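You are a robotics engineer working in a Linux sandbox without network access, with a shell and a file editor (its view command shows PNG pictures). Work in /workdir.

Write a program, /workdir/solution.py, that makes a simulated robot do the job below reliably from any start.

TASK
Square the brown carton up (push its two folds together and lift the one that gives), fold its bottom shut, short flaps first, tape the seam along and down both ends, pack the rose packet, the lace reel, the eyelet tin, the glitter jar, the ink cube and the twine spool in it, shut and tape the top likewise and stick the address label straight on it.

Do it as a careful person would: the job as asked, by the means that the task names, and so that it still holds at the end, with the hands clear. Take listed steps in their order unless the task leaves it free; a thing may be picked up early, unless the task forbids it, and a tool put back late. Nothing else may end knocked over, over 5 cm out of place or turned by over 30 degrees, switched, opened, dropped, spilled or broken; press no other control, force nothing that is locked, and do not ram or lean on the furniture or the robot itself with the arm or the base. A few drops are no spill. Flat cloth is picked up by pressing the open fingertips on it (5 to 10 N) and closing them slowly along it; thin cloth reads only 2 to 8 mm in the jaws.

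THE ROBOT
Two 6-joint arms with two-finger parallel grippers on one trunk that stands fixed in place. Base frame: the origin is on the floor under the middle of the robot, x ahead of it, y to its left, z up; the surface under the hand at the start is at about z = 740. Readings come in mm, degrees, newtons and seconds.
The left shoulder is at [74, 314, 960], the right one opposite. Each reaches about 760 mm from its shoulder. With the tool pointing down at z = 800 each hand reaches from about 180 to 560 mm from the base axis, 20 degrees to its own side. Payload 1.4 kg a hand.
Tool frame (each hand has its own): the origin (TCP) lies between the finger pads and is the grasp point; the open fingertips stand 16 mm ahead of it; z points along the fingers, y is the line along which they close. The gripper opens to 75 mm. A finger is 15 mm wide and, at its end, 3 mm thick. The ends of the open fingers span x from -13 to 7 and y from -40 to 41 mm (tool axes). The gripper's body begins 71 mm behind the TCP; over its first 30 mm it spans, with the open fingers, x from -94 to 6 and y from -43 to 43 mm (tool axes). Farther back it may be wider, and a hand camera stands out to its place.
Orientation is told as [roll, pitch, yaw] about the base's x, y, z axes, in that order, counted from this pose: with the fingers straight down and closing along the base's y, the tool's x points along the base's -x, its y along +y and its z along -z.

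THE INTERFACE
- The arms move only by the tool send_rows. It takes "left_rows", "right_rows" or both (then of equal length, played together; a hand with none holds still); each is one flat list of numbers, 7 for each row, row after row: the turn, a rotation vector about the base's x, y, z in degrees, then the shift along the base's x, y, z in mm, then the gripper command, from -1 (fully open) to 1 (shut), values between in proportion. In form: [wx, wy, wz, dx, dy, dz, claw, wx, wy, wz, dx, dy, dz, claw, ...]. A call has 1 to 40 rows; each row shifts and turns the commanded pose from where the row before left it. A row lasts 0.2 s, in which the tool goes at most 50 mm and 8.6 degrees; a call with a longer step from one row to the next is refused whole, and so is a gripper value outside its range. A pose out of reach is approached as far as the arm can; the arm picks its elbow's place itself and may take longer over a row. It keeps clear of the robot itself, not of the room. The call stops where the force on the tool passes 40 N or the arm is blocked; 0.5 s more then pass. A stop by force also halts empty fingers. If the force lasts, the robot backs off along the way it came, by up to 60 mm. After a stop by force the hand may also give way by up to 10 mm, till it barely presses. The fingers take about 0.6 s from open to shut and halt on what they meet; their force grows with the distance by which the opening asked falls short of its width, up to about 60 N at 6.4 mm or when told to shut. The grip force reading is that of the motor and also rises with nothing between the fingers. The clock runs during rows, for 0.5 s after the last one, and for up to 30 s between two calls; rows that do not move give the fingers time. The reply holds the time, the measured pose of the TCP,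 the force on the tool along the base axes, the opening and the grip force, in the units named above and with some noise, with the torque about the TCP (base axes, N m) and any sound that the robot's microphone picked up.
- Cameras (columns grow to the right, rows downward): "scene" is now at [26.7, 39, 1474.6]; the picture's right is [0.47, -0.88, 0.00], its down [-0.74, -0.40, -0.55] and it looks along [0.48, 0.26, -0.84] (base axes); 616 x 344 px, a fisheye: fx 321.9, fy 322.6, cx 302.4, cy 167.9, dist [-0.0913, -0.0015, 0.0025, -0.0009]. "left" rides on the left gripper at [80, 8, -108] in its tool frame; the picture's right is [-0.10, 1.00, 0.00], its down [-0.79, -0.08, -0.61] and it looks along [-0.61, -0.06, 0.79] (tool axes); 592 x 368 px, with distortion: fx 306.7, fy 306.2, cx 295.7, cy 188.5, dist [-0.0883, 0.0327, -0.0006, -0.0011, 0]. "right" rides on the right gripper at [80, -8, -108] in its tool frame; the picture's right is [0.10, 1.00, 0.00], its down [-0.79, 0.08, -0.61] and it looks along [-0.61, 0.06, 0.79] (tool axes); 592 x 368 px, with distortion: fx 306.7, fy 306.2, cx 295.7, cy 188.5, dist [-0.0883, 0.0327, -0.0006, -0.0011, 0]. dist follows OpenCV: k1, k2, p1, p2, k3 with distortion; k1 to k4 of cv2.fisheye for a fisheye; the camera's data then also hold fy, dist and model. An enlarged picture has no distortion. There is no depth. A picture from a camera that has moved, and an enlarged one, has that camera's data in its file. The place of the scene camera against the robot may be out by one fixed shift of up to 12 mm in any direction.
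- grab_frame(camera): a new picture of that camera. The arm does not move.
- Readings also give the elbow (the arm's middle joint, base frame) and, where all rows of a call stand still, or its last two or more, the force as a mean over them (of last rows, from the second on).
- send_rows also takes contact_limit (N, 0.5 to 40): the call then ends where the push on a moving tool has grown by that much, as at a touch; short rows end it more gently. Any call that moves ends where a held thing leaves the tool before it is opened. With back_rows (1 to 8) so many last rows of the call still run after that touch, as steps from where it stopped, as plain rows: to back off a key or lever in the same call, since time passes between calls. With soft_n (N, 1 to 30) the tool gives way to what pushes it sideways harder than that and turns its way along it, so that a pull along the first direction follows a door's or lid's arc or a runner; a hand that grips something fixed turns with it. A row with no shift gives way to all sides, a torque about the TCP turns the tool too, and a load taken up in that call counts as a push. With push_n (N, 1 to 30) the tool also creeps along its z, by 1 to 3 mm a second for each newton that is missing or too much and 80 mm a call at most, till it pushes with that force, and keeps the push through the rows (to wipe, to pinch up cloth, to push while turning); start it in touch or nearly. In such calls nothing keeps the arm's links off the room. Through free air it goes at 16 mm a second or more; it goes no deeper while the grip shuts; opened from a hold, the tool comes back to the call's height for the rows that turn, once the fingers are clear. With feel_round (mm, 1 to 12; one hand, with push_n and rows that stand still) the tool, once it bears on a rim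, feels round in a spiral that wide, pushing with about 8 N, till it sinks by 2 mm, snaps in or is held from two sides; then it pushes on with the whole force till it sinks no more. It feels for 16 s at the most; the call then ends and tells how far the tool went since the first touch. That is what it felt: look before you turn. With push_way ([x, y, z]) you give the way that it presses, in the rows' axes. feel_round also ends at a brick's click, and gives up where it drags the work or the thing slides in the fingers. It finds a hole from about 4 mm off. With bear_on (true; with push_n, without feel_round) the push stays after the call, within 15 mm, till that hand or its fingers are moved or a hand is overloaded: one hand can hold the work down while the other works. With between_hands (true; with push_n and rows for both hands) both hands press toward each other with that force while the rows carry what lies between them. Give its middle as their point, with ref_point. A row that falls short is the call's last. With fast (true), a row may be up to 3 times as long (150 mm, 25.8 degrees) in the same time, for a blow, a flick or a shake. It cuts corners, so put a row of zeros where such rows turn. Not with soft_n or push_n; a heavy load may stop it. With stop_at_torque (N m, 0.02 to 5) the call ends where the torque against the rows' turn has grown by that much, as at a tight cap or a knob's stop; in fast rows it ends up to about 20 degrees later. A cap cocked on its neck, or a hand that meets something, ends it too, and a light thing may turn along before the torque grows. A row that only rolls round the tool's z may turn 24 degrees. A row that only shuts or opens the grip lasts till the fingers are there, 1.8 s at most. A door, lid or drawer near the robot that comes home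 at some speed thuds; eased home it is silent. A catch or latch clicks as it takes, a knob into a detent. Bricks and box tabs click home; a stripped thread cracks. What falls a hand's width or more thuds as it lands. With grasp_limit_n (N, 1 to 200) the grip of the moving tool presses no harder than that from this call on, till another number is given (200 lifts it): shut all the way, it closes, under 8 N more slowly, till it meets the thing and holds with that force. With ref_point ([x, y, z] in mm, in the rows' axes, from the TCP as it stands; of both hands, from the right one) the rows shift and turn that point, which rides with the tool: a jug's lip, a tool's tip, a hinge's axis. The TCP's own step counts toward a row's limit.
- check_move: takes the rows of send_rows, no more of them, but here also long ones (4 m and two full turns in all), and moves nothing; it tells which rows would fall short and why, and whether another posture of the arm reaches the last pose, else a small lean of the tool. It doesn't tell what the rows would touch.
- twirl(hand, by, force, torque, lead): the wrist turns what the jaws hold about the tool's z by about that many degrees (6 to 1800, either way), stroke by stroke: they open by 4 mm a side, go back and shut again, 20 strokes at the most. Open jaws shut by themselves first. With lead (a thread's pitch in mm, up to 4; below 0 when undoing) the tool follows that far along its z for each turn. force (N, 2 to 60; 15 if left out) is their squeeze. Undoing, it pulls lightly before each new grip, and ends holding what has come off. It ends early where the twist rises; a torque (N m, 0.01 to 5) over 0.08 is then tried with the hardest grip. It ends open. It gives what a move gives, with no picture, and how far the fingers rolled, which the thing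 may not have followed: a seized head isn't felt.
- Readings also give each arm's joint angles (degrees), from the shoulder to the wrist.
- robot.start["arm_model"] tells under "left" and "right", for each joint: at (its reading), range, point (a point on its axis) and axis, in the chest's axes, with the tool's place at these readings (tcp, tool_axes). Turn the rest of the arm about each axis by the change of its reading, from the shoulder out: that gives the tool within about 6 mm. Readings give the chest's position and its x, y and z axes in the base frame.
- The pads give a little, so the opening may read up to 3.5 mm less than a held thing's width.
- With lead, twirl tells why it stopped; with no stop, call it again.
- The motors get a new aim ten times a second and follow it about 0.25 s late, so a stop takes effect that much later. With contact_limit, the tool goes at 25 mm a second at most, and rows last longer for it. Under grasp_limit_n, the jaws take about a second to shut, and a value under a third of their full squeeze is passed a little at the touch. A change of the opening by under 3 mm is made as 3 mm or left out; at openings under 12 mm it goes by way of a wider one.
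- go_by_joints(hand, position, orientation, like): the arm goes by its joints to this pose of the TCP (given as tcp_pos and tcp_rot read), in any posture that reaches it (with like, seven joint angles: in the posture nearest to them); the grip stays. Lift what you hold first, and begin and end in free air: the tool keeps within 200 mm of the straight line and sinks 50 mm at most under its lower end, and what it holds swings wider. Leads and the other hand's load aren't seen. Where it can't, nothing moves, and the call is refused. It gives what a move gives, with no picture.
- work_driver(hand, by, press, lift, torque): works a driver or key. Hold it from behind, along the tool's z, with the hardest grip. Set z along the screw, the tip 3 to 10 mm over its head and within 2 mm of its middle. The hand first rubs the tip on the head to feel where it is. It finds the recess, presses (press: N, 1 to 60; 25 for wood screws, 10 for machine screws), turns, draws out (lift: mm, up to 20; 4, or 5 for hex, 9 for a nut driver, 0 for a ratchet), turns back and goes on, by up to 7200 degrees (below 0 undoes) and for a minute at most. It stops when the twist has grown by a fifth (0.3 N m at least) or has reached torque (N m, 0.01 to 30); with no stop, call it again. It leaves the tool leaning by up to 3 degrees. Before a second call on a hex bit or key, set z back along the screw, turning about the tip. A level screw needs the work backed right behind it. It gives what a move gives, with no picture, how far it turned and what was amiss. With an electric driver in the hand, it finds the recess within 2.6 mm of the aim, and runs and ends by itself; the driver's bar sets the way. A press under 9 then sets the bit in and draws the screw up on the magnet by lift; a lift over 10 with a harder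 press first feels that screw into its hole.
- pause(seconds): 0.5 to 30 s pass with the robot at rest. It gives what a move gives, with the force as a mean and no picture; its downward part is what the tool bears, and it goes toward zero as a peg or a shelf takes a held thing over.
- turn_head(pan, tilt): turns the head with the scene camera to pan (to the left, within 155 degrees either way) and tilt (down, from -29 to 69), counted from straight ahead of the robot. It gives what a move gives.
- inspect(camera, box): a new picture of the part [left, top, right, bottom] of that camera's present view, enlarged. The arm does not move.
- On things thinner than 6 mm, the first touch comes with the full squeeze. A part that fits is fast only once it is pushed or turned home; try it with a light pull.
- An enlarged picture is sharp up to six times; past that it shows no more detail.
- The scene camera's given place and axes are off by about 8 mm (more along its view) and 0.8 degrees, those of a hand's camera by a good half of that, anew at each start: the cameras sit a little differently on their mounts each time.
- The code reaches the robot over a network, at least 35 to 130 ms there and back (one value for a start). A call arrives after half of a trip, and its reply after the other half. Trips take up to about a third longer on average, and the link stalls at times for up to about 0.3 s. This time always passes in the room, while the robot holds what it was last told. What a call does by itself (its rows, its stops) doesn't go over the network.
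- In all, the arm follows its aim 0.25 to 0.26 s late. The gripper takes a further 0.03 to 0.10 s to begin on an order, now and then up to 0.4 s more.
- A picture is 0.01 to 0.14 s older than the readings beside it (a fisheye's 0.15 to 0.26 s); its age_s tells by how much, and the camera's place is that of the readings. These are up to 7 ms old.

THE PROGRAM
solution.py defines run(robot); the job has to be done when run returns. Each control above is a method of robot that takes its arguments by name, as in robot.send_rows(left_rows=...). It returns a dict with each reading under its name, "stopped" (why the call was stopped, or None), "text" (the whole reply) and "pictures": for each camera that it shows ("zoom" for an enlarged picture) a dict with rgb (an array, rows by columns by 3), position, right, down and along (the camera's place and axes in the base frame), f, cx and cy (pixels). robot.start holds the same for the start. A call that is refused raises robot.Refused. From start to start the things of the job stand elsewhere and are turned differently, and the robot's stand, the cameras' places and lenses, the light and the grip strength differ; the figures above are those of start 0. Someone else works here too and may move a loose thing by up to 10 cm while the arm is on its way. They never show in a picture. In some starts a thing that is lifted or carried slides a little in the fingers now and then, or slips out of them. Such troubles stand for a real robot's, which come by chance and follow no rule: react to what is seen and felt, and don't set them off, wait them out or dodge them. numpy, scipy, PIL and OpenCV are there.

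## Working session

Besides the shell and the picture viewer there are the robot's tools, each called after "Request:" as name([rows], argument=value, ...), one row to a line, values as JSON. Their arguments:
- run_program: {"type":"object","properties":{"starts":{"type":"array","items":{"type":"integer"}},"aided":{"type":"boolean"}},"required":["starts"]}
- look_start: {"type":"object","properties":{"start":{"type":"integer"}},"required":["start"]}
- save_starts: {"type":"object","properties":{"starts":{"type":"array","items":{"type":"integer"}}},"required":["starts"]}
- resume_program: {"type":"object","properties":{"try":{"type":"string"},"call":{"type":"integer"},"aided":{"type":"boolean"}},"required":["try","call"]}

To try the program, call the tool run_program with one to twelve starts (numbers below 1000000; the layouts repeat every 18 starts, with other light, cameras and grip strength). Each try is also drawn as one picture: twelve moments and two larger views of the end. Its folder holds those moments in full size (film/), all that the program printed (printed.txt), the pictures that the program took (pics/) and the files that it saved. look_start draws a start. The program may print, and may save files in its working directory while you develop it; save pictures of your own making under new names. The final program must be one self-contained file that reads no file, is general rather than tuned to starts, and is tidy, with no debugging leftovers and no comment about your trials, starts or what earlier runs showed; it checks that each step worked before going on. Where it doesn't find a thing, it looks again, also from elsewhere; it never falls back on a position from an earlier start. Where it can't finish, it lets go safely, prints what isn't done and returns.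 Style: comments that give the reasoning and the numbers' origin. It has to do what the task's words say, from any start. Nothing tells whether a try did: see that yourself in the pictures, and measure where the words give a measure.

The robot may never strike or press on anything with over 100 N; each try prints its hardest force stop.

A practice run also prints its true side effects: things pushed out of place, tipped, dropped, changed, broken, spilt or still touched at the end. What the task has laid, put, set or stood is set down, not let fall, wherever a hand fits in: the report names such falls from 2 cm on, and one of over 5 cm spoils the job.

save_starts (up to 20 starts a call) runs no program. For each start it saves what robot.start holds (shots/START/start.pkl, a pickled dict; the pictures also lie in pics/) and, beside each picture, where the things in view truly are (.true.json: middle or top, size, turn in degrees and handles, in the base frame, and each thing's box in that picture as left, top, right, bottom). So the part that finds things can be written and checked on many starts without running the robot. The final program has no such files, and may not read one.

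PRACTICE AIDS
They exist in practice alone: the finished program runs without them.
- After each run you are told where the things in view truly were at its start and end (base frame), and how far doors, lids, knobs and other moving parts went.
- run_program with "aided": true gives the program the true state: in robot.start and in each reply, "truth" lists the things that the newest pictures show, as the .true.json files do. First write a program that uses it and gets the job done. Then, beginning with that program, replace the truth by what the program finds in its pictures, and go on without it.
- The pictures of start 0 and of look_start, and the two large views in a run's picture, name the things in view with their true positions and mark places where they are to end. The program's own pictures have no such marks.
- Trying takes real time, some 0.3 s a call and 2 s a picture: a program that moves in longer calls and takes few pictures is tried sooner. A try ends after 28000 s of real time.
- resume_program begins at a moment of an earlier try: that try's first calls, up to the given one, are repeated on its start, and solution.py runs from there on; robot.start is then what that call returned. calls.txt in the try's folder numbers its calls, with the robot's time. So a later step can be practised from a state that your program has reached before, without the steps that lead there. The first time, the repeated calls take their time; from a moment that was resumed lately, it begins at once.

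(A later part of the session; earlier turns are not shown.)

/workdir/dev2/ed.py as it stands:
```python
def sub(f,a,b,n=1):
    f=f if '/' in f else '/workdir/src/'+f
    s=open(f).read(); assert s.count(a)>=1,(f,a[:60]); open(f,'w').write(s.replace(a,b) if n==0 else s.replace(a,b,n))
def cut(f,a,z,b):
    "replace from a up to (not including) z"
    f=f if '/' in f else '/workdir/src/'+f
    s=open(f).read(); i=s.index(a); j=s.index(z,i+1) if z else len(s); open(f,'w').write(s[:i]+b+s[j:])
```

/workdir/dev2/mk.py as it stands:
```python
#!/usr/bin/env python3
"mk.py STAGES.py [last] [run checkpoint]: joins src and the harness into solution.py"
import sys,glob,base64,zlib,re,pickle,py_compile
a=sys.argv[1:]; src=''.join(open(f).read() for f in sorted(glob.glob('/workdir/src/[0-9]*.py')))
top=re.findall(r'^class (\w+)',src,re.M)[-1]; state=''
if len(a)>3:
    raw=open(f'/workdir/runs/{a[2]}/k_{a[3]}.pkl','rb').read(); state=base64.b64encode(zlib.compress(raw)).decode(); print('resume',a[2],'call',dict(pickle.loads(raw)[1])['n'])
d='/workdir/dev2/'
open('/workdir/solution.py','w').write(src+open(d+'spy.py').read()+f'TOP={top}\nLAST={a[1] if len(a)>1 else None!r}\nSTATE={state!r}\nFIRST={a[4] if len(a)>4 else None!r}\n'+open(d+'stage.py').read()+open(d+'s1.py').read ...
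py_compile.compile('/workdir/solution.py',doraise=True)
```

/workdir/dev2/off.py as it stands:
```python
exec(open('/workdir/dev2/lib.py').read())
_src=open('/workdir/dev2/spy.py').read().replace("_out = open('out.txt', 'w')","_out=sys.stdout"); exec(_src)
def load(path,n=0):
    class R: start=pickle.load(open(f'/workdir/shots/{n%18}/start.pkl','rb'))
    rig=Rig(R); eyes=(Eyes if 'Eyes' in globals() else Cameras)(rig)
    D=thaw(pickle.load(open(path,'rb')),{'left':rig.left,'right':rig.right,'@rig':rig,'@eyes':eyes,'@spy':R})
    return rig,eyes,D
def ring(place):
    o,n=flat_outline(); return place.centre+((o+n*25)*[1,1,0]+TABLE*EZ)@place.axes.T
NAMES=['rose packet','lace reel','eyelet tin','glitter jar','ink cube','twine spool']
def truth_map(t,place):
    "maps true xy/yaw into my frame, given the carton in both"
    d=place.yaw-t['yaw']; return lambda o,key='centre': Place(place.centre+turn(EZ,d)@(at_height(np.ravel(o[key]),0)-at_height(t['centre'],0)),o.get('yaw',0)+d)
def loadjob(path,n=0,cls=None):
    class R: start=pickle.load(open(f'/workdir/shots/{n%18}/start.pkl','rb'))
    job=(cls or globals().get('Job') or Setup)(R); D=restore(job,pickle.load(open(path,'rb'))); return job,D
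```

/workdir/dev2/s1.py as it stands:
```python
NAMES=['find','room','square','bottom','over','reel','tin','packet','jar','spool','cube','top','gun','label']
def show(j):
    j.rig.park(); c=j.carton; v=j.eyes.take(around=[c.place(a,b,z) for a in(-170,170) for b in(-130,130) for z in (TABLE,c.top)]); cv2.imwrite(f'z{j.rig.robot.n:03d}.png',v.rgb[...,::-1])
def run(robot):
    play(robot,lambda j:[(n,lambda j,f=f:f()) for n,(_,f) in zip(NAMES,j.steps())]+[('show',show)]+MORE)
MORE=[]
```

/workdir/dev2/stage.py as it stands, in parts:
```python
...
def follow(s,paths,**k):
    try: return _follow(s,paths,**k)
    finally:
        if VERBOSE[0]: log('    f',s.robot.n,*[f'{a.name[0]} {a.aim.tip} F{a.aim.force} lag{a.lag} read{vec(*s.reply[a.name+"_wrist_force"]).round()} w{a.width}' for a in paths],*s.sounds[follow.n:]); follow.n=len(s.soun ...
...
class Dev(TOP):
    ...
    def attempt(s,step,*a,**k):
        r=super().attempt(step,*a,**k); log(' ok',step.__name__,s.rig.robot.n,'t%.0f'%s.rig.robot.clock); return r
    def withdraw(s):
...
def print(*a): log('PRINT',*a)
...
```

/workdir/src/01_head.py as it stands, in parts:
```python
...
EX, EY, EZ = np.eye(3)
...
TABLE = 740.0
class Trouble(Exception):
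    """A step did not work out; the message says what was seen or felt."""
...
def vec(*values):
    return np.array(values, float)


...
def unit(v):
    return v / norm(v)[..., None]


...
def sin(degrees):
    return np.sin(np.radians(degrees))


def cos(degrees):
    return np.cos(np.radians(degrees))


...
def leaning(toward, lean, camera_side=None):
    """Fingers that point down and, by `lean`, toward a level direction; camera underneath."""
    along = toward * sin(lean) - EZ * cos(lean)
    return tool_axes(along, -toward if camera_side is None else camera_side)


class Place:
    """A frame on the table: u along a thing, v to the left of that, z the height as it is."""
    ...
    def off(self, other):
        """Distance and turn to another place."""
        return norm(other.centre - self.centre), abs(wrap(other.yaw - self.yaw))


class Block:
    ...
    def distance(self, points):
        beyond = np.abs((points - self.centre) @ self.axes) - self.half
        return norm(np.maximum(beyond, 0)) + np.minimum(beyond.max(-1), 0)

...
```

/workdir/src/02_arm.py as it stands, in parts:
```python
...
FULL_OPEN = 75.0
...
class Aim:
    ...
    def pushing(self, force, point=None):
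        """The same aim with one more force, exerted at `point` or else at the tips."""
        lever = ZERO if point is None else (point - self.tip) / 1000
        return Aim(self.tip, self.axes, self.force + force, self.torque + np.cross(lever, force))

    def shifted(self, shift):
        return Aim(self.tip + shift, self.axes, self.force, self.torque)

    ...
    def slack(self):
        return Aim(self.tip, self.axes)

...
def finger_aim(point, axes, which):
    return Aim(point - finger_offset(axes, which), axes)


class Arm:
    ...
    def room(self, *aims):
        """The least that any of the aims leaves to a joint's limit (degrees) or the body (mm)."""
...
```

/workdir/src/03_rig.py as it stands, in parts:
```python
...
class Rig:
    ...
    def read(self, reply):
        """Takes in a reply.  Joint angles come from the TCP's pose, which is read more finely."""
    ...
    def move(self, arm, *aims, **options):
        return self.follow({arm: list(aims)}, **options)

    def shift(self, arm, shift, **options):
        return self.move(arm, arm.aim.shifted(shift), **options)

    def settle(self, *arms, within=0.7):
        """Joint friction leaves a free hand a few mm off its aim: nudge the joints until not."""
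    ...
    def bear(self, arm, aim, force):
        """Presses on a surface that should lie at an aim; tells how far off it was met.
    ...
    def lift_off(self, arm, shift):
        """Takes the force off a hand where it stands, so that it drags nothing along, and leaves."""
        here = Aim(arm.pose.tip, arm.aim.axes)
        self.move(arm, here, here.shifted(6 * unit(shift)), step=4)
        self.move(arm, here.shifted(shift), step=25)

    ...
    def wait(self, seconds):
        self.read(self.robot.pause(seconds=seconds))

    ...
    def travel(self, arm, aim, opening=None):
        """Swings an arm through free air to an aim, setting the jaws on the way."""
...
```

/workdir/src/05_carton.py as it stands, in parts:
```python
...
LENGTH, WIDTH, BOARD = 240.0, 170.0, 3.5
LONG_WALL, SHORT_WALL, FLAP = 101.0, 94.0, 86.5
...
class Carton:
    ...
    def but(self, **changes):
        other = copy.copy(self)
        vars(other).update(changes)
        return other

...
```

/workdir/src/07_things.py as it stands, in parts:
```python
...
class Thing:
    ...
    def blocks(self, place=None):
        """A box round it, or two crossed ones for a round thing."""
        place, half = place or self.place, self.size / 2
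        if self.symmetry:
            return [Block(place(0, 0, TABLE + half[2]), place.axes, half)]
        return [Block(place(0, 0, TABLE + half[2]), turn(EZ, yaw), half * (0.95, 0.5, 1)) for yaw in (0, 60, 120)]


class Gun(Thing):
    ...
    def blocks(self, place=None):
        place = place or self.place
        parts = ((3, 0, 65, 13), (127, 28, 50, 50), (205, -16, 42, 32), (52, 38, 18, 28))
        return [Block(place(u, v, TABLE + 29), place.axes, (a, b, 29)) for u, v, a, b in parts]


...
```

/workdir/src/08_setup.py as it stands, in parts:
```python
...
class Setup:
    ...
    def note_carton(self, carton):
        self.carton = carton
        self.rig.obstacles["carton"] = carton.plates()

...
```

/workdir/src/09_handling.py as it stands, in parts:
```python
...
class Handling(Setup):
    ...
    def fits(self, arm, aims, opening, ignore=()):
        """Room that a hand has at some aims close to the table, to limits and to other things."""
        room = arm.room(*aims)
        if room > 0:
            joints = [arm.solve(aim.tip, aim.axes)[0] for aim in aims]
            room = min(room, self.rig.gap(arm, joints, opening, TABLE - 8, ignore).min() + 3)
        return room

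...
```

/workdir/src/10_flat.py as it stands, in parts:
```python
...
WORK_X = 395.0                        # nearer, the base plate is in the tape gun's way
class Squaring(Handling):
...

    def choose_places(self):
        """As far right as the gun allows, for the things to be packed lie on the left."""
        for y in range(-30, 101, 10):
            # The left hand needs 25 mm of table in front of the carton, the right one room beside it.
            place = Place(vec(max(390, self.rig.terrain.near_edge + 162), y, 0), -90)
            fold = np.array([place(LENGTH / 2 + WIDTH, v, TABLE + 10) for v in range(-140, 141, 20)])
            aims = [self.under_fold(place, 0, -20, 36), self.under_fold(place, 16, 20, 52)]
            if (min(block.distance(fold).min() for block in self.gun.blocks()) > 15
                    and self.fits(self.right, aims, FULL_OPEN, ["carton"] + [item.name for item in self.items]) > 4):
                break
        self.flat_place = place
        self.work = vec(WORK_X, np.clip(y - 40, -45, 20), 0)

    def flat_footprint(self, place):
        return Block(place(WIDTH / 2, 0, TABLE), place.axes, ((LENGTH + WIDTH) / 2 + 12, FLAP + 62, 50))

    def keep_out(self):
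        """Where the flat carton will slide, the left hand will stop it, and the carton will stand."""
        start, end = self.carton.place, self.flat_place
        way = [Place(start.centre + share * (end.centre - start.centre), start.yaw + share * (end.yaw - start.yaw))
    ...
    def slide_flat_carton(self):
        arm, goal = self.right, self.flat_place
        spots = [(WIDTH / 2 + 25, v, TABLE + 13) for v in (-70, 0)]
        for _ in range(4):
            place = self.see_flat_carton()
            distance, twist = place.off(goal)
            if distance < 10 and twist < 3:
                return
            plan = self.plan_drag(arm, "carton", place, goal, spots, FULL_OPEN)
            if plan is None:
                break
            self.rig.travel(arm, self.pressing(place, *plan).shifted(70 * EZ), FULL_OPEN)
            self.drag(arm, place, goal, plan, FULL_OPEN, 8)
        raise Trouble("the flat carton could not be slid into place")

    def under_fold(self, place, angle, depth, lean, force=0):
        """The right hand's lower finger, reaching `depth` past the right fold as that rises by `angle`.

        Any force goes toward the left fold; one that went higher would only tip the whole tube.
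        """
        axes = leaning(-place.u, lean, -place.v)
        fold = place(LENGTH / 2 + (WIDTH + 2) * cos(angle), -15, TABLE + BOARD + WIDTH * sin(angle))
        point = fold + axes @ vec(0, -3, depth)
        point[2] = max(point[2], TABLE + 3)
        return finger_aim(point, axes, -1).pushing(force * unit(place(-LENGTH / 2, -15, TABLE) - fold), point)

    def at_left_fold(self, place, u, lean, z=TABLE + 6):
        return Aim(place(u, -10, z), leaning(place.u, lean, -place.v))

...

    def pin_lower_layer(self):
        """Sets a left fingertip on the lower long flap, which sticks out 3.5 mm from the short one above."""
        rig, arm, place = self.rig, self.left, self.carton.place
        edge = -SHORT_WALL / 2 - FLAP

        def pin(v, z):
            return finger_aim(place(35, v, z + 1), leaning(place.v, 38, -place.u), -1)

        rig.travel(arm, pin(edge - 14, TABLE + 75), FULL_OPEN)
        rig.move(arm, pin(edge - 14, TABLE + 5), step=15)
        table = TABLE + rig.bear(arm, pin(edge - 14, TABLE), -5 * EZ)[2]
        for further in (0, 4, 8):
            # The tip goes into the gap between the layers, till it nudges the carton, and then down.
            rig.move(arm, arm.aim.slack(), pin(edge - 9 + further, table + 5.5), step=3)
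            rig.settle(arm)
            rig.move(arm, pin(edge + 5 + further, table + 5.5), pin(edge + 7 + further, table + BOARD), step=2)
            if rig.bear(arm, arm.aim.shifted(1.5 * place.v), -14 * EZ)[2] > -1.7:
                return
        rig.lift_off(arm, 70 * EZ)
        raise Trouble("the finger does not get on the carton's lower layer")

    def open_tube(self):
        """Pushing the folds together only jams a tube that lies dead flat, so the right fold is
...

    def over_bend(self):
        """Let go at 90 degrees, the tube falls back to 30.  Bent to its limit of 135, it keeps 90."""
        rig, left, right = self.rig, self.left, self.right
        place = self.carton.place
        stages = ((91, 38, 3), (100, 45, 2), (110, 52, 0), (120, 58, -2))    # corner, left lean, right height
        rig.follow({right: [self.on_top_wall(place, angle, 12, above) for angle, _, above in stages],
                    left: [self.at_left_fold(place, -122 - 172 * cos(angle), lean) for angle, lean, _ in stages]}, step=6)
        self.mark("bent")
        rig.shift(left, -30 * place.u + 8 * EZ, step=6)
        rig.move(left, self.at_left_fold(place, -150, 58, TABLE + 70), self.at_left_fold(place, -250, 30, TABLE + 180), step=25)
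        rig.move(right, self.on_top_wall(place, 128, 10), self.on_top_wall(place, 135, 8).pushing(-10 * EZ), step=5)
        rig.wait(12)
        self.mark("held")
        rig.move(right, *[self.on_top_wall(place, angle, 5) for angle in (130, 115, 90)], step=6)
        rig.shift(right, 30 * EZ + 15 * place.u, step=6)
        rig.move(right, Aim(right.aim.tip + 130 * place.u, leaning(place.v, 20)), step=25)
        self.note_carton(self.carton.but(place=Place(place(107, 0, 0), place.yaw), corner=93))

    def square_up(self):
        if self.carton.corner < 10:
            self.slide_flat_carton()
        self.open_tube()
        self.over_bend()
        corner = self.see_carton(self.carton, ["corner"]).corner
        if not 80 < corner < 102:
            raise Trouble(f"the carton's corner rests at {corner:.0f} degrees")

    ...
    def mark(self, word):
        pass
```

```bash
cd /workdir/dev2; cat > e.py <<'E'
exec(open('/workdir/dev2/ed.py').read())
f='10_flat.py'
cut(f,'    def choose_places','    def flat_footprint','''    def choose_places(self):
        """As near and as far right as may be, for the things to be packed lie on the left."""
        for y in range(-30, 101, 10):
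            # The left hand needs 25 mm of table in front of the carton, and room from the base
            # plate; the balls that stand for the hand reach some 20 mm too far that way.
            for x in np.arange(max(390, self.rig.terrain.near_edge + 162), 480, 3):
                place = Place(vec(x, y, 0), -90)
                if self.left.room(self.pin(place, -14, TABLE).pushing(-5 * EZ)) > -12:
                    break
            fold = np.array([self.fold(place, angle) + v * place.v for angle in (0, 15, 30) for v in range(-140, 141, 20)])
            aims = [self.under_fold(place, 0, -20, 36), self.under_fold(place, 16, 20, 52)]
            if (min(block.distance(fold).min() for block in self.gun.blocks() + self.label.blocks()) > 15
                    and self.rig.terrain.distance(fold).min() > 5
                    and self.fits(self.right, aims, FULL_OPEN, ["carton"] + [item.name for item in self.items]) > 4):
                break
        self.flat_place = place
        self.work = vec(WORK_X, np.clip(y - 40, -45, 20), 0)

''')
sub(f,'distance < 10 and twist < 3','distance < 7 and twist < 3')
cut(f,'    def under_fold','    def at_left_fold','''    def fold(self, place, angle):
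        """The middle of the right fold, with the tube opened by an angle."""
        return place(LENGTH / 2 + (WIDTH + 2) * cos(angle), 0, TABLE + BOARD + WIDTH * sin(angle))

    def under_fold(self, place, angle, depth, lean, force=0):
        """The right hand's lower finger, reaching `depth` past the right fold as that rises by `angle`.

        Any force goes toward the left fold; one that went higher would only tip the whole tube.
        """
        axes = leaning(-place.u, lean, -place.v)
        fold = self.fold(place, angle) - 15 * place.v
        point = fold + axes @ vec(0, -3, depth)
        point[2] = max(point[2], TABLE + 3)
        return finger_aim(point, axes, -1).pushing(force * unit(place(-LENGTH / 2, -15, TABLE) - fold), fold)

''')
cut(f,'    def pin_lower_layer','    def over_bend','''    def pin(self, place, depth, z):
        """The left hand's lower finger, `depth` in from the near edge of the left short flap."""
        return finger_aim(place(35, depth - SHORT_WALL / 2 - FLAP, z + 1), leaning(place.v, 36, -place.u), -1)

    def pin_lower_layer(self):
        """Sets a left fingertip on the lower long flap, which sticks out 3.5 mm from the short one above."""
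        rig, arm, place = self.rig, self.left, self.carton.place
        rig.travel(arm, self.pin(place, -14, TABLE + 75), FULL_OPEN)
        rig.move(arm, self.pin(place, -14, TABLE + 5), step=15)
        table = TABLE + rig.bear(arm, self.pin(place, -14, TABLE), -5 * EZ)[2]
        for further in (0, 4, 8):
            # The tip goes into the gap between the layers, till it nudges the carton, and then down.
            rig.move(arm, arm.aim.slack(), self.pin(place, further - 9, table + 5.5), step=3)
            rig.settle(arm)
            rig.move(arm, self.pin(place, further + 5, table + 5.5), self.pin(place, further + 7, table + BOARD), step=2)
            if rig.bear(arm, arm.aim.shifted(1.5 * place.v), -14 * EZ)[2] > -1.7:
                return
        rig.lift_off(arm, 70 * EZ)
        raise Trouble("the finger does not get on the carton's lower layer")

    def prime(self):
        """Pushing the folds together only jams a tube that lies dead flat, so the right fold is
        first lifted a little while the lower layer is pinned.  The creases keep a third of that."""
        rig, left, right = self.rig, self.left, self.right
        place = self.carton.place
        beside = self.under_fold(place, 0, 0, 36).shifted(10 * place.u)
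        rig.travel(right, beside.shifted(70 * EZ), FULL_OPEN)
        rig.move(right, beside.shifted(3 * EZ), step=15)
        beside = beside.shifted(rig.bear(right, beside.shifted(-2 * EZ), -4 * EZ)[2] * EZ)
        rig.move(right, beside.shifted(2 * EZ), step=3)
        self.pin_lower_layer()
        self.mark("pinned")
        rig.move(right, beside.shifted(-6 * place.u))
        rig.settle(right)
        lifting = [self.under_fold(place, *at).pushing(2 * (EZ - place.u)) for at in ((6, 14, 36), (14, 20, 40), (16, 22, 52))]
        rig.move(right, beside.shifted(-19 * place.u), *lifting, step=4)
        rig.wait(3)
        self.mark("primed")
        rig.follow({left: [left.aim.slack().shifted(shift) for shift in (4 * EZ, 14 * EZ - 10 * place.v)],
                    right: [right.aim.slack()]}, step=3)
        rig.shift(left, 70 * EZ - 6 * place.v, step=25)
        self.note_carton(self.carton.but(corner=15))

    def push_folds_together(self):
        """The left hand stops the left fold, the right one pushes the right fold toward it and up."""
        rig, left, right = self.rig, self.left, self.right
        place = self.carton.place
        rig.travel(left, self.at_left_fold(place, -138, 25, TABLE + 100), 0)
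        rig.move(left, self.at_left_fold(place, -138, 25, TABLE + 5), step=12)
        rig.settle(left)
        rig.move(left, self.at_left_fold(place, -124, 25, TABLE + 5).pushing(place.u), step=4)
        rig.bear(left, self.at_left_fold(place, -124, 25, TABLE + 1), -10 * EZ)
        self.mark("stop")
        stop = left.aim

        def push(angle, depth, lean, force):
            rig.follow({right: [self.under_fold(place, angle, depth, lean, force)],
                        left: [stop.pushing(0.7 * force * place.u)]}, step=5, rest=1)
            self.mark(f"a{angle}f{force}")

        # The first push is the hardest, and the fold would slide up a bare finger.  So it is taken
        # into the corner between finger and palm.  Still flat, the tube stops the hand 15 mm short.
        rig.move(right, self.under_fold(place, 22, 45, 55), self.under_fold(place, 30, 60, 55), step=6)
        for force in (4, 9, 14, 20, 27):
            push(32, 84, 54, force)
            if right.lag @ place.u < 3:
                break
        else:
            raise Trouble("the carton does not open")
        rig.wait(3)
        for stage in ((35, 50, 42, 5), (37, 29, 30, 6), (40, 14, 20, 6), (50, 14, 20, 5), (62, 14, 20, 4)):
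            push(*stage)
        rig.follow({right: [self.under_fold(place, angle, 14, 16, 3) for angle in (75, 90)],
                    left: [self.at_left_fold(place, -124, lean).pushing(2 * place.u) for lean in (30, 36)]}, step=6)
        self.mark("square")

''')
sub(f,'''        self.open_tube()
''','''        self.prime()
        self.push_folds_together()
''')
E
python3 e.py; cat > t1.py <<'E'
exec(open('/workdir/dev2/off.py').read())
for run,n in (('073_start7',7),('073_start1',1)):
    job,D=loadjob(f'/workdir/runs/{run}/k_find.pkl',n); job.choose_places(); p=job.flat_place; print(p.centre,job.work)
    for a in ((22,45,55),(30,60,55),(32,84,54,27),(35,50,42,5)):
        aim=job.under_fold(p,*a); print(a,job.right.room(aim), job.fits(job.right,[aim],75,['carton']))
E
python3 t1.py; cat ../src/12_tape.py ../src/13_pack.py ../src/14_label.py
```

```text
[405.  40.   0.] [395.   0.   0.]
(22, 45, 55) 32.426417524250674 32.426417524250674
(30, 60, 55) 32.113745983075084 32.113745983075084
(32, 84, 54, 27) 25.387956008252708 25.387956008252708
(35, 50, 42, 5) 43.0232652461817 43.0232652461817
[422. -10.   0.] [395. -45.   0.]
(22, 45, 55) 30.491705993820503 30.491705993820503
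(30, 60, 55) 33.90433084029219 33.90433084029219
(32, 84, 54, 27) 25.082091321285123 25.082091321285123
(35, 50, 42, 5) 37.37801734895689 37.37801734895689


# --------------------------------------------------------------------------------- taping

# In the gun's frame (u from the handle to the roller, v to the blade's side, z up as it lies).
ROLLER, ROLLER_RADIUS = vec(234, -33, 0), 12.5
GUN_MIDDLE, GUN_WEIGHT = vec(125, 10, -5), 4.8
GUN_BALLS = vec((-45, 0, 0, 18), (0, 0, 0, 18), (55, 30, 0, 30), (127, 28, 0, 56), (185, -15, 0, 38), (228, -22, 0, 36))
HANDLE_HEIGHT = TABLE + 29
ROLLING = 9                           # N on the roller; tape takes hold from about 6 N


class GunGrip:
    """How the right hand holds the gun's handle: `along` it, and leaning toward the roller."""

    def __init__(self, along, lean, camera_side):
        self.camera_side = camera_side
        self.axes = tool_axes(vec(sin(lean), 0, -cos(lean)), camera_side * EX)
        self.tip = along * EX + TIP_AHEAD * self.axes[:, 2]

    def at(self, origin, axes, borne=1):
        aim = Aim(origin + axes @ self.tip, axes @ self.axes)
        return aim.pushing(borne * GUN_WEIGHT * EZ, origin + axes @ GUN_MIDDLE)

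    def lying(self, place, lift=0, borne=0):
        return self.at(place(0, 0, HANDLE_HEIGHT + lift), place.axes, borne)

    def rolling(self, roller, axes, force=ZERO):
        return self.at(roller - axes @ ROLLER, axes).pushing(force, roller)

    def gun_in(self, pose):
        """The gun's origin and axes, given the hand's pose."""
        axes = pose.axes @ self.axes.T
        return pose.tip - axes @ self.tip, axes

    def cargo(self):
        return np.c_[(GUN_BALLS[:, :3] - self.tip) @ self.axes, GUN_BALLS[:, 3]]


# Taping needs the camera toward the roller, and for that the gun has to lie turned to the left.
# As it lies at first it takes another grip, more upright the nearer it is to the base plate.
TAPING_GRIP = GunGrip(40, 22, 1)
CARRYING_GRIPS = [GunGrip(30, lean, -1) for lean in (25, 12, 0, -10, 35)]


class Taping(Folding):
    """Handles the tape gun.  It is drawn toward the robot, nose down."""

    gun_home = gun_rest = None        # where it belongs, and where it waits between the seams

    def gun_ease(self, grip, place):
        return self.fits(self.right, [grip.lying(place), grip.lying(place, 90), grip.lying(place, 45, 1)], 56, [self.gun.name])

    def carrying_grip(self, *places):
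        return max(CARRYING_GRIPS, key=lambda grip: min(12, *(self.gun_ease(grip, place) for place in places)))

    def choose_gun_rest(self, carrying):
        """A free place beside the work where both grips reach the gun."""
        terrain, rated = self.rig.terrain, []
        for x, y, yaw in grid(np.arange(250, 400, 15), np.arange(-500, -360, 15), (55, 65, 75)).reshape(-1, 3):
            place = Place(vec(x, y, 0), yaw)
            centres = place(0, 0, TABLE + 10) + GUN_BALLS[:, :3] @ place.axes.T
            room = min((terrain.distance(centres) - GUN_BALLS[:, 3]).min(),
                       (norm((centres - self.work)[:, :2]) - GUN_BALLS[:, 3]).min() - 150,     # the turning carton
                       terrain.read(terrain.to_edge, centres[3:]).min() - 25)
            if room > 3:
                rated.append((min(room, 15, *(self.gun_ease(grip, place) for grip in (carrying, TAPING_GRIP)))
                              - norm(place.centre - vec(300, -410, 0)) / 50 - abs(yaw - 65) / 10, place))
        rating, place = max(rated, key=lambda pair: pair[0], default=(-9, None))
        if rating < -2:
            raise Trouble("there is no room to lay the tape gun ready")
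        return place

    def take_gun(self, grip):
        rig, arm, gun = self.rig, self.right, self.gun
        # The fingers hide the gun from the hand's camera unless the hand stands off to that side.
        rig.travel(arm, grip.lying(gun.place, 135).shifted(70 * grip.camera_side * gun.place.u + 20 * gun.place.v), FULL_OPEN)
        self.look("over")
        if not self.still_there(arm, gun):
            raise Trouble("the tape gun has been moved")
        arm.jaws = 56
        rig.move(arm, grip.lying(gun.place, 80), grip.lying(gun.place, 40), step=20)
        rig.settle(arm, within=1)
        rig.move(arm, grip.lying(gun.place))
        rig.settle(arm, within=1.5)
        if not 18 < rig.grip(arm, 0) < 26:
            rig.grip(arm, 56)
            raise Trouble("the fingers missed the tape gun's handle")
        rig.move(arm, grip.lying(gun.place, 3, 1), grip.lying(gun.place, 60, 1), step=8, rest=1)
        arm.cargo = grip.cargo()
        rig.obstacles[gun.name] = []

    def lay_gun(self, grip, place):
        rig, arm = self.rig, self.right
        rig.travel(arm, grip.lying(place, 60, 1))
        rig.move(arm, grip.lying(place, 12, 1))
        rig.settle(arm, within=1.5)
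        rig.move(arm, grip.lying(place, 0, 1), grip.lying(place), step=3)
        rig.grip(arm, 56)
        arm.cargo = arm.cargo[:0]
        rig.move(arm, grip.lying(place, 90), step=20)
        self.note(self.gun, place)

    def lay_gun_ready(self):
        self.look_for(self.gun)
        if self.gun_home and self.gun.place.off(self.gun_rest)[0] < 25 and self.gun_ease(TAPING_GRIP, self.gun.place) > 2:
            return
        grip = self.carrying_grip(self.gun.place)
        self.gun_rest = self.choose_gun_rest(grip)
        self.take_gun(grip)
        self.gun_home = self.gun_home or self.gun.place
        self.lay_gun(grip, self.gun_rest)
        self.look_for(self.gun)

    def return_gun(self):
        self.look_for(self.gun)
        grip = self.carrying_grip(self.gun.place, self.gun_home)
        self.take_gun(grip)
        self.lay_gun(grip, self.gun_home)
        self.look_for(self.gun)
        distance, twist = self.gun.place.off(self.gun_home)
        if distance > 25 or twist > 10:
            raise Trouble("the tape gun is not back in its place")

    def tape_shut(self):
        """Folds the long flaps and tapes them; False if they jam on the short ones."""
        rig, grip = self.rig, TAPING_GRIP
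        self.lay_gun_ready()
        self.see_carton(self.carton, ["long"])
        if not self.fold_longs():
            return False
        self.take_gun(grip)
        try:
            self.tape_seam(grip)
        except Trouble:
            for arm in rig.arms:
                rig.back_off(arm)
            raise
        finally:
            self.lay_gun(grip, self.gun_rest)
        self.see_carton(self.carton)
        return True

    def look(self, word):
        pass

    def beside_tape(self, above, force=0):
        """The shut left hand on the left long flap, clear of the gun."""
        place = self.seam()
        return Aim(place(-40, 60, self.carton.top + 3 + above), leaning(-place.v, 46, -place.u)).pushing(-force * EZ)

    def tape_seam(self, grip):
        rig, left, right, place = self.rig, self.left, self.right, self.seam()
        wall, top = LENGTH / 2 + BOARD + ROLLER_RADIUS, ROLLER_RADIUS
        drift = np.zeros((2, 3))      # a shift and a turn that keep the roller on its track

        def roll(u, z, slope, force=(0, 0), step=4):
            roller, push = place(u, 0, self.carton.top + z), force[0] * place.u + force[1] * EZ
            axes = spin(drift[1]) @ place.axes @ turn(EY, slope) @ turn(EX, 90)
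            rig.follow({right: [grip.rolling(roller + drift[0], axes, push)],
                        left: [hold.pushing(-0.7 * force[0] * place.u)]}, step=step)
            origin, axes = grip.gun_in(right.pose)
            missing = roller - origin - axes @ ROLLER
            drift[0] = np.clip(drift[0] + 0.5 * (missing - push * (missing @ push) / (push @ push + 1e-9)), -12, 12)
            drift[1] = np.clip(drift[1] + 0.5 * np.degrees(np.cross(axes[:, 2], -place.v)), -5, 5)
            self.rolled(grip, u, z, slope, force, drift.ravel())

        hold = left.aim.pushing(-6 * EZ)
        rig.travel(right, grip.rolling(place(120, -130, self.carton.top + 40), place.axes @ turn(EY, 66) @ turn(EX, 90)))
        for u, z, slope in ((135, 36, 70), (160, 10, 73), (152, -54, 75)):
            roll(u, z, slope, step=15)
        rips = rig.heard("rip")
        roll(wall, -54, 75, (-3, 0))
        for z in (-54, -46, -36, -26, -14):
            roll(wall, z, 75, (-ROLLING, 0))
        # The end walls jut out under the flaps, and a roller that cuts a corner gets caught there.
        roll(wall, -12, 75, (-1, 0))
        roll(wall + 3, 18, 73, step=6)
        roll(106, 20, 72, step=6)
        roll(106, top, 72, (0, -4))
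        for u in (104, 90, 76, 62):
            roll(u, top, 72, (0, -ROLLING))
        self.mark("half")
        # The tape holds the flaps now, and the left hand makes way.
        rig.lift_off(left, 20 * EZ + 12 * place.v)
        left.jaws = 0
        rig.move(left, left.aim.shifted(50 * place.v), self.beside_tape(20), self.beside_tape(6), step=10)
        rig.bear(left, self.beside_tape(0), -20 * EZ)
        hold = left.aim
        for u in np.linspace(48, -108, 12):
            roll(u, top, np.interp(u, (-108, 60), (40, 72)), (0, -ROLLING), 5)
        roll(-112, top, 40, (0, -1))
        roll(-wall - 4, 14, 40, step=6)
        roll(-wall - 10, -18, 40, step=6)
        roll(-wall, -17, 40, (3, 0))
        for z in (-14, -22, -32, -42, -52):
            roll(-wall, z, 42, (ROLLING, 0))
        self.mark("near")
        # Raising the handle brings the blade down on the tape.
        for slope in (48, 54, 60):
            roll(-wall, -52, slope, (5, 0))
        for u, z in ((-150, -50), (-165, -20), (-165, 40)):
            roll(u, z, 62, step=8)
        rig.lift_off(left, 60 * EZ + 40 * place.v)
        self.mark("taped")
        # The tape rips off its roll audibly every 20 mm: 12 times along the seam, 3 down each end.
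        if rig.heard("rip") - rips < 18:
            raise Trouble("the tape did not take hold all the way")

    def rolled(self, *a):
        pass


# ------------------------------------------------------------------- turning over, packing

FLOOR = TABLE + 2 * BOARD

# The short flaps will sweep both ends of the box, so everything goes into three rows across its
# middle.  For each place: u (to the right) and v (away from the robot) where a thing is set
# down, the height of what it stands on, and the least and most that the hand can lean there.
PLACES = {"lace reel": (-23, 18, 0, (-8, -4)), "eyelet tin": (31, 18, 0, (11, 20)), "rose packet": (0, -20, 0, (-4, 6)),
          "glitter jar": (27, 1, 0, (9, 19)), "twine spool": (-21, 1, 0, (-8, -3)), "ink cube": (3, 1, 38, (-4, 8))}


class Packing(Taping):
    """Turns the carton right way up and fills it."""

    def turn_over(self):
        """Held between two fingertips below and behind its middle, the lifted carton swings over."""
        self.see_carton(self.carton)
        rig, place = self.rig, self.seam()
        inward = {arm: -arm.side * place.v for arm in rig.arms}
        spots = {arm: place(-25, 0, TABLE + 96) - (WIDTH / 2 + BOARD + 1) * way for arm, way in inward.items()}

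        def aim(arm, u, z, twist, out=0, force=0):
            # The walls are slippery to the fingers' corners, but not to their backs.
            return Aim(spots[arm] + u * place.u + z * EZ - out * inward[arm],
                       turn(place.v, twist) @ leaning(inward[arm], 48, -place.u)).pushing(force * inward[arm])

        def both(*stages, **options):
            rig.follow({arm: [aim(arm, *stage) for stage in stages] for arm in rig.arms}, **options)

        for arm in rig.arms:
            rig.travel(arm, aim(arm, 0, 20, -22, 25), 0)
        both((0, 0, -22, 10))
        rig.settle(*rig.arms, within=1.5)
        both((0, 0, -22), (0, 0, -22, -2, 3), step=3, rest=1)
        for arm, way in inward.items():
            spots[arm] = spots[arm] + way * ((arm.pose.tip - spots[arm]) @ way)
        both((0, 0, -22, 0, 8), step=4, rest=1)
        both((0, 104, -22, 0, 8), step=4, rest=5)
        self.mark("hanging")
        # Friction stops it a third short of upright; the hands turn it on, and the table does the rest.
        both((0, 104, 12, 0, 8), step=8, rest=2)
        self.mark("twisted")
        both((15, 80, 12, 0, 8), (50, 60, 12, 0, 8), (65, 40, 12, 0, 8), step=4)
        self.mark("low")
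        both((65, 15, 12, 0, 8), (60, -5, 12, 0, 8), step=4, rest=1)
        self.mark("down")
        both((60, -5, 12), (60, -5, 12, 10), step=4)
        both((60, 30, 0, 35))
        self.note_carton(Carton(Place(place(35, 0, 0), self.carton.place.yaw), corner=180 - self.carton.corner, shut_below=True))
        self.see_carton(self.carton, ["corner"])

    def crosswise(self):
        """The carton's place with u to the right."""
        return Place(self.carton.place.centre, -90 + wrap(self.carton.place.yaw + 90, 180))

    def way_in(self, aim):
        """Aims from above the flaps down to near one in the box.  High up, the hand must lean to reach."""
        outward = unit(at_height(aim.tip - self.left.points[0], 0))
        middle = self.crosswise()(0, 0, 0)
        return [Aim(at_height(aim.tip + share * (middle - aim.tip), TABLE + z), turn(np.cross(outward, EZ), lean) @ aim.axes)
                for z, lean, share in ((235, 16, 0.5), (165, 5, 0.5), (115, 0, 0.3), (90, 0, 0))]

    def in_box(self, grasp):
        """The aim that sets a held thing on its place, tilted if the hand cannot lean as it did."""
        box, thing = self.crosswise(), grasp.thing
        u, v, height, leans = PLACES[thing.name]
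        lean = np.clip(grasp.pitch, *leans)
        tilt = lean - grasp.pitch
        foot = box(u, v, FLOOR + height + thing.size[0] / 2 * sin(abs(tilt)))
        own = Place(ZERO, box.yaw - grasp.yaw)
        upright, rotation = grasp.at(own, 0), turn(box.v, -tilt)
        return Aim(foot + rotation @ upright.tip, rotation @ upright.axes)

    def take_for_packing(self, thing):
        """Picks a thing up with a lean that suits its place in the box."""
        low, high = PLACES[thing.name][3]
        for _ in range(6):
            grasps = [g for g in self.grasps(self.left, thing, thing.place) if low - 16 <= g.pitch <= high + 16]
            if not grasps and not self.move_aside(thing, self.round_carton()):
                break
            grasp = min(grasps, key=lambda g: max(low - g.pitch, g.pitch - high, 0) // 6, default=None)
            if grasp and self.pick(grasp):
                return grasp
        raise Trouble(f"the left hand gets no hold on the {thing.name}")

    def round_carton(self):
        box = self.crosswise()
        return [Block(box(200, 0, TABLE), box.axes, (LENGTH / 2 + 255, 190, 50))]

    def pack(self, name):
        rig, arm, thing = self.rig, self.left, next(item for item in self.items if item.name == name)
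        grasp = self.take_for_packing(thing)
        self.see_carton(self.carton, park=False)
        aim = self.in_box(grasp)
        way = self.way_in(aim)
        rig.travel(arm, way[0])
        if not self.holds(grasp):
            raise Trouble(f"the {thing.name} slipped out of the fingers")
        self.mark("way0")
        rig.move(arm, *way[1:], step=15)
        self.mark("way3")
        rig.settle(arm, within=1.2)
        self.mark("settled")
        rig.move(arm, aim.shifted(10 * EZ), step=8)
        rig.move(arm, aim.shifted(-EZ), step=3)
        self.mark("set")
        rig.grip(arm, thing.size[1] + 6)
        arm.cargo = arm.cargo[:0]
        rig.move(arm, aim.shifted(30 * EZ), step=8)
        u, v = PLACES[thing.name][:2]
        if abs(v) > 5:
            self.push_to_wall(thing, u, v, aim.axes)
        rig.move(arm, *way[::-1], step=20)
        box = self.crosswise()
        rig.travel(arm, Aim(box(-70, 0, TABLE + 235), leaning(box.u, 0)), FULL_OPEN)
        self.packed(thing)

    def push_to_wall(self, thing, u, v, axes):
        """The hand is too wide to set a thing down by a wall, so the shut fingers push it there."""
        rig, arm, box, side = self.rig, self.left, self.crosswise(), np.sign(v)
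        # The fingers' backs slope; they meet its upper edge 8 mm from their middle.
        first, last = abs(v) - thing.size[1] / 2 - 8 - 5, WIDTH / 2 - thing.size[1] - 8
        aims = [Aim(box(u, side * at, FLOOR + thing.height - 13) + 3 * axes[:, 0], axes) for at in (first, last)]
        rig.grip(arm, 0)
        rig.move(arm, aims[0].shifted(28 * EZ), aims[0], step=8)
        rig.move(arm, aims[1], step=4)
        rig.settle(arm, within=1.5)
        self.mark("pushed")
        rig.move(arm, aims[1].shifted(20 * EZ - 4 * side * box.v))

    def packed(self, thing):
        pass


# ------------------------------------------------------------------------------ the label

class Labelling(Packing):
    """Sticks the label where the instruction card shows it: lengthwise, midway along one flap."""

    def take_label(self):
        """Pinches the 22 mm that jut out of the feeder, and peels the rest off."""
        rig, arm = self.rig, self.right
        self.look_for(self.label)
        feeder = Place(self.label.place.centre, wrap(self.label.place.yaw, 180))
        aim = Aim(feeder(-45, 0, TABLE + self.label.height), leaning(feeder.u, 65, -feeder.v))
        rig.travel(arm, aim.shifted(12 * EZ - 50 * feeder.u), 30)
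        rig.move(arm, aim.shifted(-20 * feeder.u))
        rig.settle(arm)
        rig.move(arm, aim, step=5)
        rig.settle(arm, within=1.2)
        rig.grip(arm, 0, PINCH)
        self.mark("label")
        rig.move(arm, aim.shifted(15 * EZ), aim.shifted(50 * EZ - 10 * feeder.u), step=4)
        rig.move(arm, aim.shifted(130 * EZ - 70 * feeder.u))
        arm.cargo = vec((0, 0, 35, 42), (0, 20, 80, 45))
        rig.obstacles[self.label.name] = []
        if arm.width < 0.2:
            raise Trouble("the fingers missed the label")

    def lay_label(self):
        """The drooping far edge sticks first; the hand then swings down round it and slips out."""
        rig, arm, place = self.rig, self.right, self.seam()

        def at(u, above):
            return Aim(place(u, -43, self.carton.top + above), leaning(place.u, 62, -place.v))

        rig.travel(arm, at(-15, 125))
        rig.move(arm, at(-15, 85))
        rig.settle(arm)
        rig.move(arm, at(-19, 64), at(-29, 45), at(-37, 25), at(-42, 9), step=3)
        arm.jaws, arm.cargo = 12, arm.cargo[:0]
        rig.move(arm, at(-42, 14), rest=5)
        rig.move(arm, at(-55, 13), at(-75, 14), step=3)
        rig.move(arm, at(-110, 70))

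    def label_on_carton(self):
        place, top = self.see_carton(self.carton).place, self.carton.top
        view = self.eyes.take(around=[place(u, v, top) for u in (-140, 140) for v in (-110, 110)])
        return self.eyes.find(view, self.label, place.centre, 80, base=top - self.label.height)

    def stick_label(self):
        rig, arm = self.rig, self.right
        if not self.label_on_carton():
            self.take_label()
            self.lay_label()
        found = self.label_on_carton()
        if not found:
            raise Trouble("the label is not on the carton")
        place = Place(found.centre, wrap(found.yaw, 180))
        # Dabs, for wiping would drag the carton along.
        dabs = [self.pressing(place, (u, 0, self.carton.top), 0, 15) for u in np.linspace(46, -46, 5)]
        rig.travel(arm, dabs[0].shifted(60 * EZ), 44)
        for aim in dabs:
            rig.move(arm, aim.shifted(8 * EZ))
            rig.bear(arm, aim, -10 * EZ)
            self.mark("dab")
            rig.lift_off(arm, 10 * EZ)
        rig.shift(arm, 50 * EZ)
        askew = abs(wrap(place.yaw - self.carton.place.yaw, 180))
        if askew > 5:
            print(f"The label sits {askew:.0f} degrees askew.")
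```

```bash
cd /workdir/dev2; python3 - <<'E'
exec(open('ed.py').read())
sub('/workdir/dev2/stage.py',"r=super().attempt(step,*a,**k);","r=super().attempt(step,*a,tries=2);")
E
./mk.py s1.py show
```

```text
(no output)
```

Request:
run_program(starts=[1,7], aided=true)

```text
start 1: the program ran to its end; ended at 381 s after 206 calls; force stops 2, the hardest at 46 N; side effects: none; picture: runs/074_start1/film.png
truly, at the start (base frame, mm): brown carton middle [454.0, 7.0, 742.0], turned -78.0 degrees; rose packet middle [617.0, 363.0, 757.0], turned 134.0 degrees; brown carton inside top [410.0, -2.0, 828.0], turned -78.0 degrees; lace reel middle [335.0, 168.0, 753.0], turned 90.0 degrees; eyelet tin middle [420.0, 217.0, 753.0], turned 70.0 degrees; glitter jar middle [414.0, 353.0, 759.0], turned 172.0 degrees; ink cube middle [559.0, 221.0, 752.0], turned 86.0 degrees; twine spool middle [633.0, 150.0, 759.0], turned -155.0 degrees; address label middle [711.0, -242.0, 815.0], turned -111.0 degrees; brown carton front bottom flap middle [362.0, -12.0, 742.0], turned to 0.0 degrees (shut 90.0, open 0.0); brown carton left bottom flap middle [359.0, 24.0, 749.0], turned to 0.0 degrees (shut 90.0, open 0.0); brown carton back bottom flap middle [397.0, -178.0, 752.0], turned to 0.0 degrees (shut 90.0, open 0.0); brown carton left wall middle [447.0, 42.0, 749.0], turned to 2.0 degrees (shut 90.0, open 0.0); brown carton back wall middle [488.0, -159.0, 752.0], turned to 178.0 degrees (shut 90.0, open 0.0); second stapler arm middle [466.0, 435.0, 781.0], turned to -0.0 degrees (shut 0.0, open 9.0); brown carton front top flap middle [546.0, 27.0, 742.0], turned to 0.0 degrees (shut 90.0, open 0.0)
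truly, at the end (base frame, mm): brown carton middle [427.0, 65.0, 755.0], turned -95.0 degrees; rose packet middle [617.0, 363.0, 757.0], turned 134.0 degrees; brown carton inside top [384.0, 60.0, 842.0], turned -95.0 degrees; lace reel middle [330.0, 191.0, 753.0], turned 91.0 degrees; eyelet tin middle [462.0, 292.0, 753.0], turned 82.0 degrees; glitter jar middle [414.0, 353.0, 759.0], turned 172.0 degrees; ink cube middle [559.0, 221.0, 752.0], turned 86.0 degrees; twine spool middle [633.0, 150.0, 759.0], turned -155.0 degrees; address label middle [711.0, -242.0, 815.0], turned -111.0 degrees; second stapler arm middle [466.0, 435.0, 781.0], turned to -0.0 degrees (shut 0.0, open 9.0); red tape gun middle [449.0, -459.0, 769.0], turned 3.0 degrees; parcel tape roll middle [485.0, -640.0, 764.0], turned -90.0 degrees; stapler middle [465.0, 435.0, 756.0], turned -5.0 degrees
truly, parts that move: brown carton front bottom flap turns from 90 (shut) to 0 (open) degrees: 0 at the start, -0.1 to 12.3 on the way, 1.9 at the end; brown carton left bottom flap turns from 90 (shut) to 0 (open) degrees: 0 at the start, -11.6 to 0.8 on the way, -1.3 at the end; brown carton back bottom flap turns from 90 (shut) to 0 (open) degrees: 0 at the start, -1.1 to 0.4 on the way, -1.1 at the end; brown carton left wall turns from 90 (shut) to 0 (open) degrees: 2 at the start, 2 to 47.7 on the way, 5.7 at the end; brown carton back wall turns from 90 (shut) to 0 (open) degrees: 178 at the start, 132.4 to 178 on the way, 174.3 at the end; second stapler arm turns from 0 (shut) to 9 (open) degrees: -0 at the start, -0 to -0 on the way, -0 at the end; brown carton front top flap turns from 90 (shut) to 0 (open) degrees: 0 at the start, 0 to 5.4 on the way, 2.2 at the end; brown carton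 left top flap turns from 90 (shut) to 0 (open) degrees: 0 at the start, -4.9 to 0 on the way, -1.2 at the end

start 7: the program ran to its end; ended at 490 s after 268 calls; force stops 1, the hardest at 42 N; side effects: none; picture: runs/074_start7/film.png
truly, at the start (base frame, mm): brown carton middle [348.0, 33.0, 742.0], turned -103.0 degrees; rose packet middle [570.0, 246.0, 757.0], turned -58.0 degrees; brown carton inside top [304.0, 43.0, 828.0], turned -103.0 degrees; lace reel middle [231.0, 281.0, 753.0], turned 134.0 degrees; eyelet tin middle [449.0, 249.0, 753.0], turned -124.0 degrees; glitter jar middle [577.0, 42.0, 759.0], turned -78.0 degrees; ink cube middle [542.0, -88.0, 752.0], turned -95.0 degrees; twine spool middle [353.0, 227.0, 759.0], turned 98.0 degrees; address label middle [575.0, -297.0, 815.0], turned -73.0 degrees; red tape gun middle [340.0, -432.0, 769.0], turned 5.0 degrees; brown carton left bottom flap middle [268.0, 87.0, 749.0], turned to 0.0 degrees (shut 90.0, open 0.0); brown carton left wall middle [356.0, 67.0, 749.0], turned to 2.0 degrees (shut 90.0, open 0.0); brown carton front bottom flap middle [256.0, 54.0, 742.0], turned to 0.0 degrees (shut 90.0, open 0.0); second stapler arm middle [366.0, 385.0, 781.0], turned to -0.0 degrees (shut 0.0, open 9.0); brown carton left top flap middle [443.0, 47.0, 749.0], turned to 0.0 degrees (shut 90.0, open 0.0); parcel tape roll middle [385.0, -690.0, 764.0], turned -90.0 degrees
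truly, at the end (base frame, mm): brown carton middle [398.0, -2.0, 742.0], turned -94.0 degrees; rose packet middle [570.0, 246.0, 757.0], turned -58.0 degrees; brown carton inside top [353.0, 2.0, 828.0], turned -94.0 degrees; lace reel middle [231.0, 281.0, 753.0], turned 134.0 degrees; eyelet tin middle [299.0, 310.0, 753.0], turned -114.0 degrees; glitter jar middle [369.0, 303.0, 759.0], turned -81.0 degrees; ink cube middle [483.0, 326.0, 752.0], turned -28.0 degrees; twine spool middle [326.0, 249.0, 759.0], turned 132.0 degrees; address label middle [575.0, -297.0, 815.0], turned -73.0 degrees; red tape gun middle [340.0, -432.0, 769.0], turned 5.0 degrees; second stapler arm middle [366.0, 385.0, 781.0], turned to -0.0 degrees (shut 0.0, open 9.0); parcel tape roll middle [385.0, -690.0, 764.0], turned -90.0 degrees; stapler middle [365.0, 385.0, 756.0], turned -5.0 degrees
truly, parts that move: brown carton left bottom flap turns from 90 (shut) to 0 (open) degrees: 0 at the start, -0.9 to 0 on the way, -0.9 at the end; brown carton left wall turns from 90 (shut) to 0 (open) degrees: 2 at the start, 2 to 49.4 on the way, 2 at the end; brown carton front bottom flap turns from 90 (shut) to 0 (open) degrees: 0 at the start, -0.1 to 1.1 on the way, 0 at the end; second stapler arm turns from 0 (shut) to 9 (open) degrees: -0 at the start, -0 to -0 on the way, -0 at the end; brown carton left top flap turns from 90 (shut) to 0 (open) degrees: 0 at the start, -0.1 to 0 on the way, -0.1 at the end; brown carton right wall turns from 90 (shut) to 0 (open) degrees: 2 at the start, 2 to 2 on the way, 2 at the end; brown carton right top flap turns from 90 (shut) to 0 (open) degrees: -0 at the start, -0 to -0 on the way, -0 at the end; brown carton back wall turns from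 90 (shut) to 0 (open) degrees: 178 at the start, 130.6 to 178 on the way, 178 at the end
```

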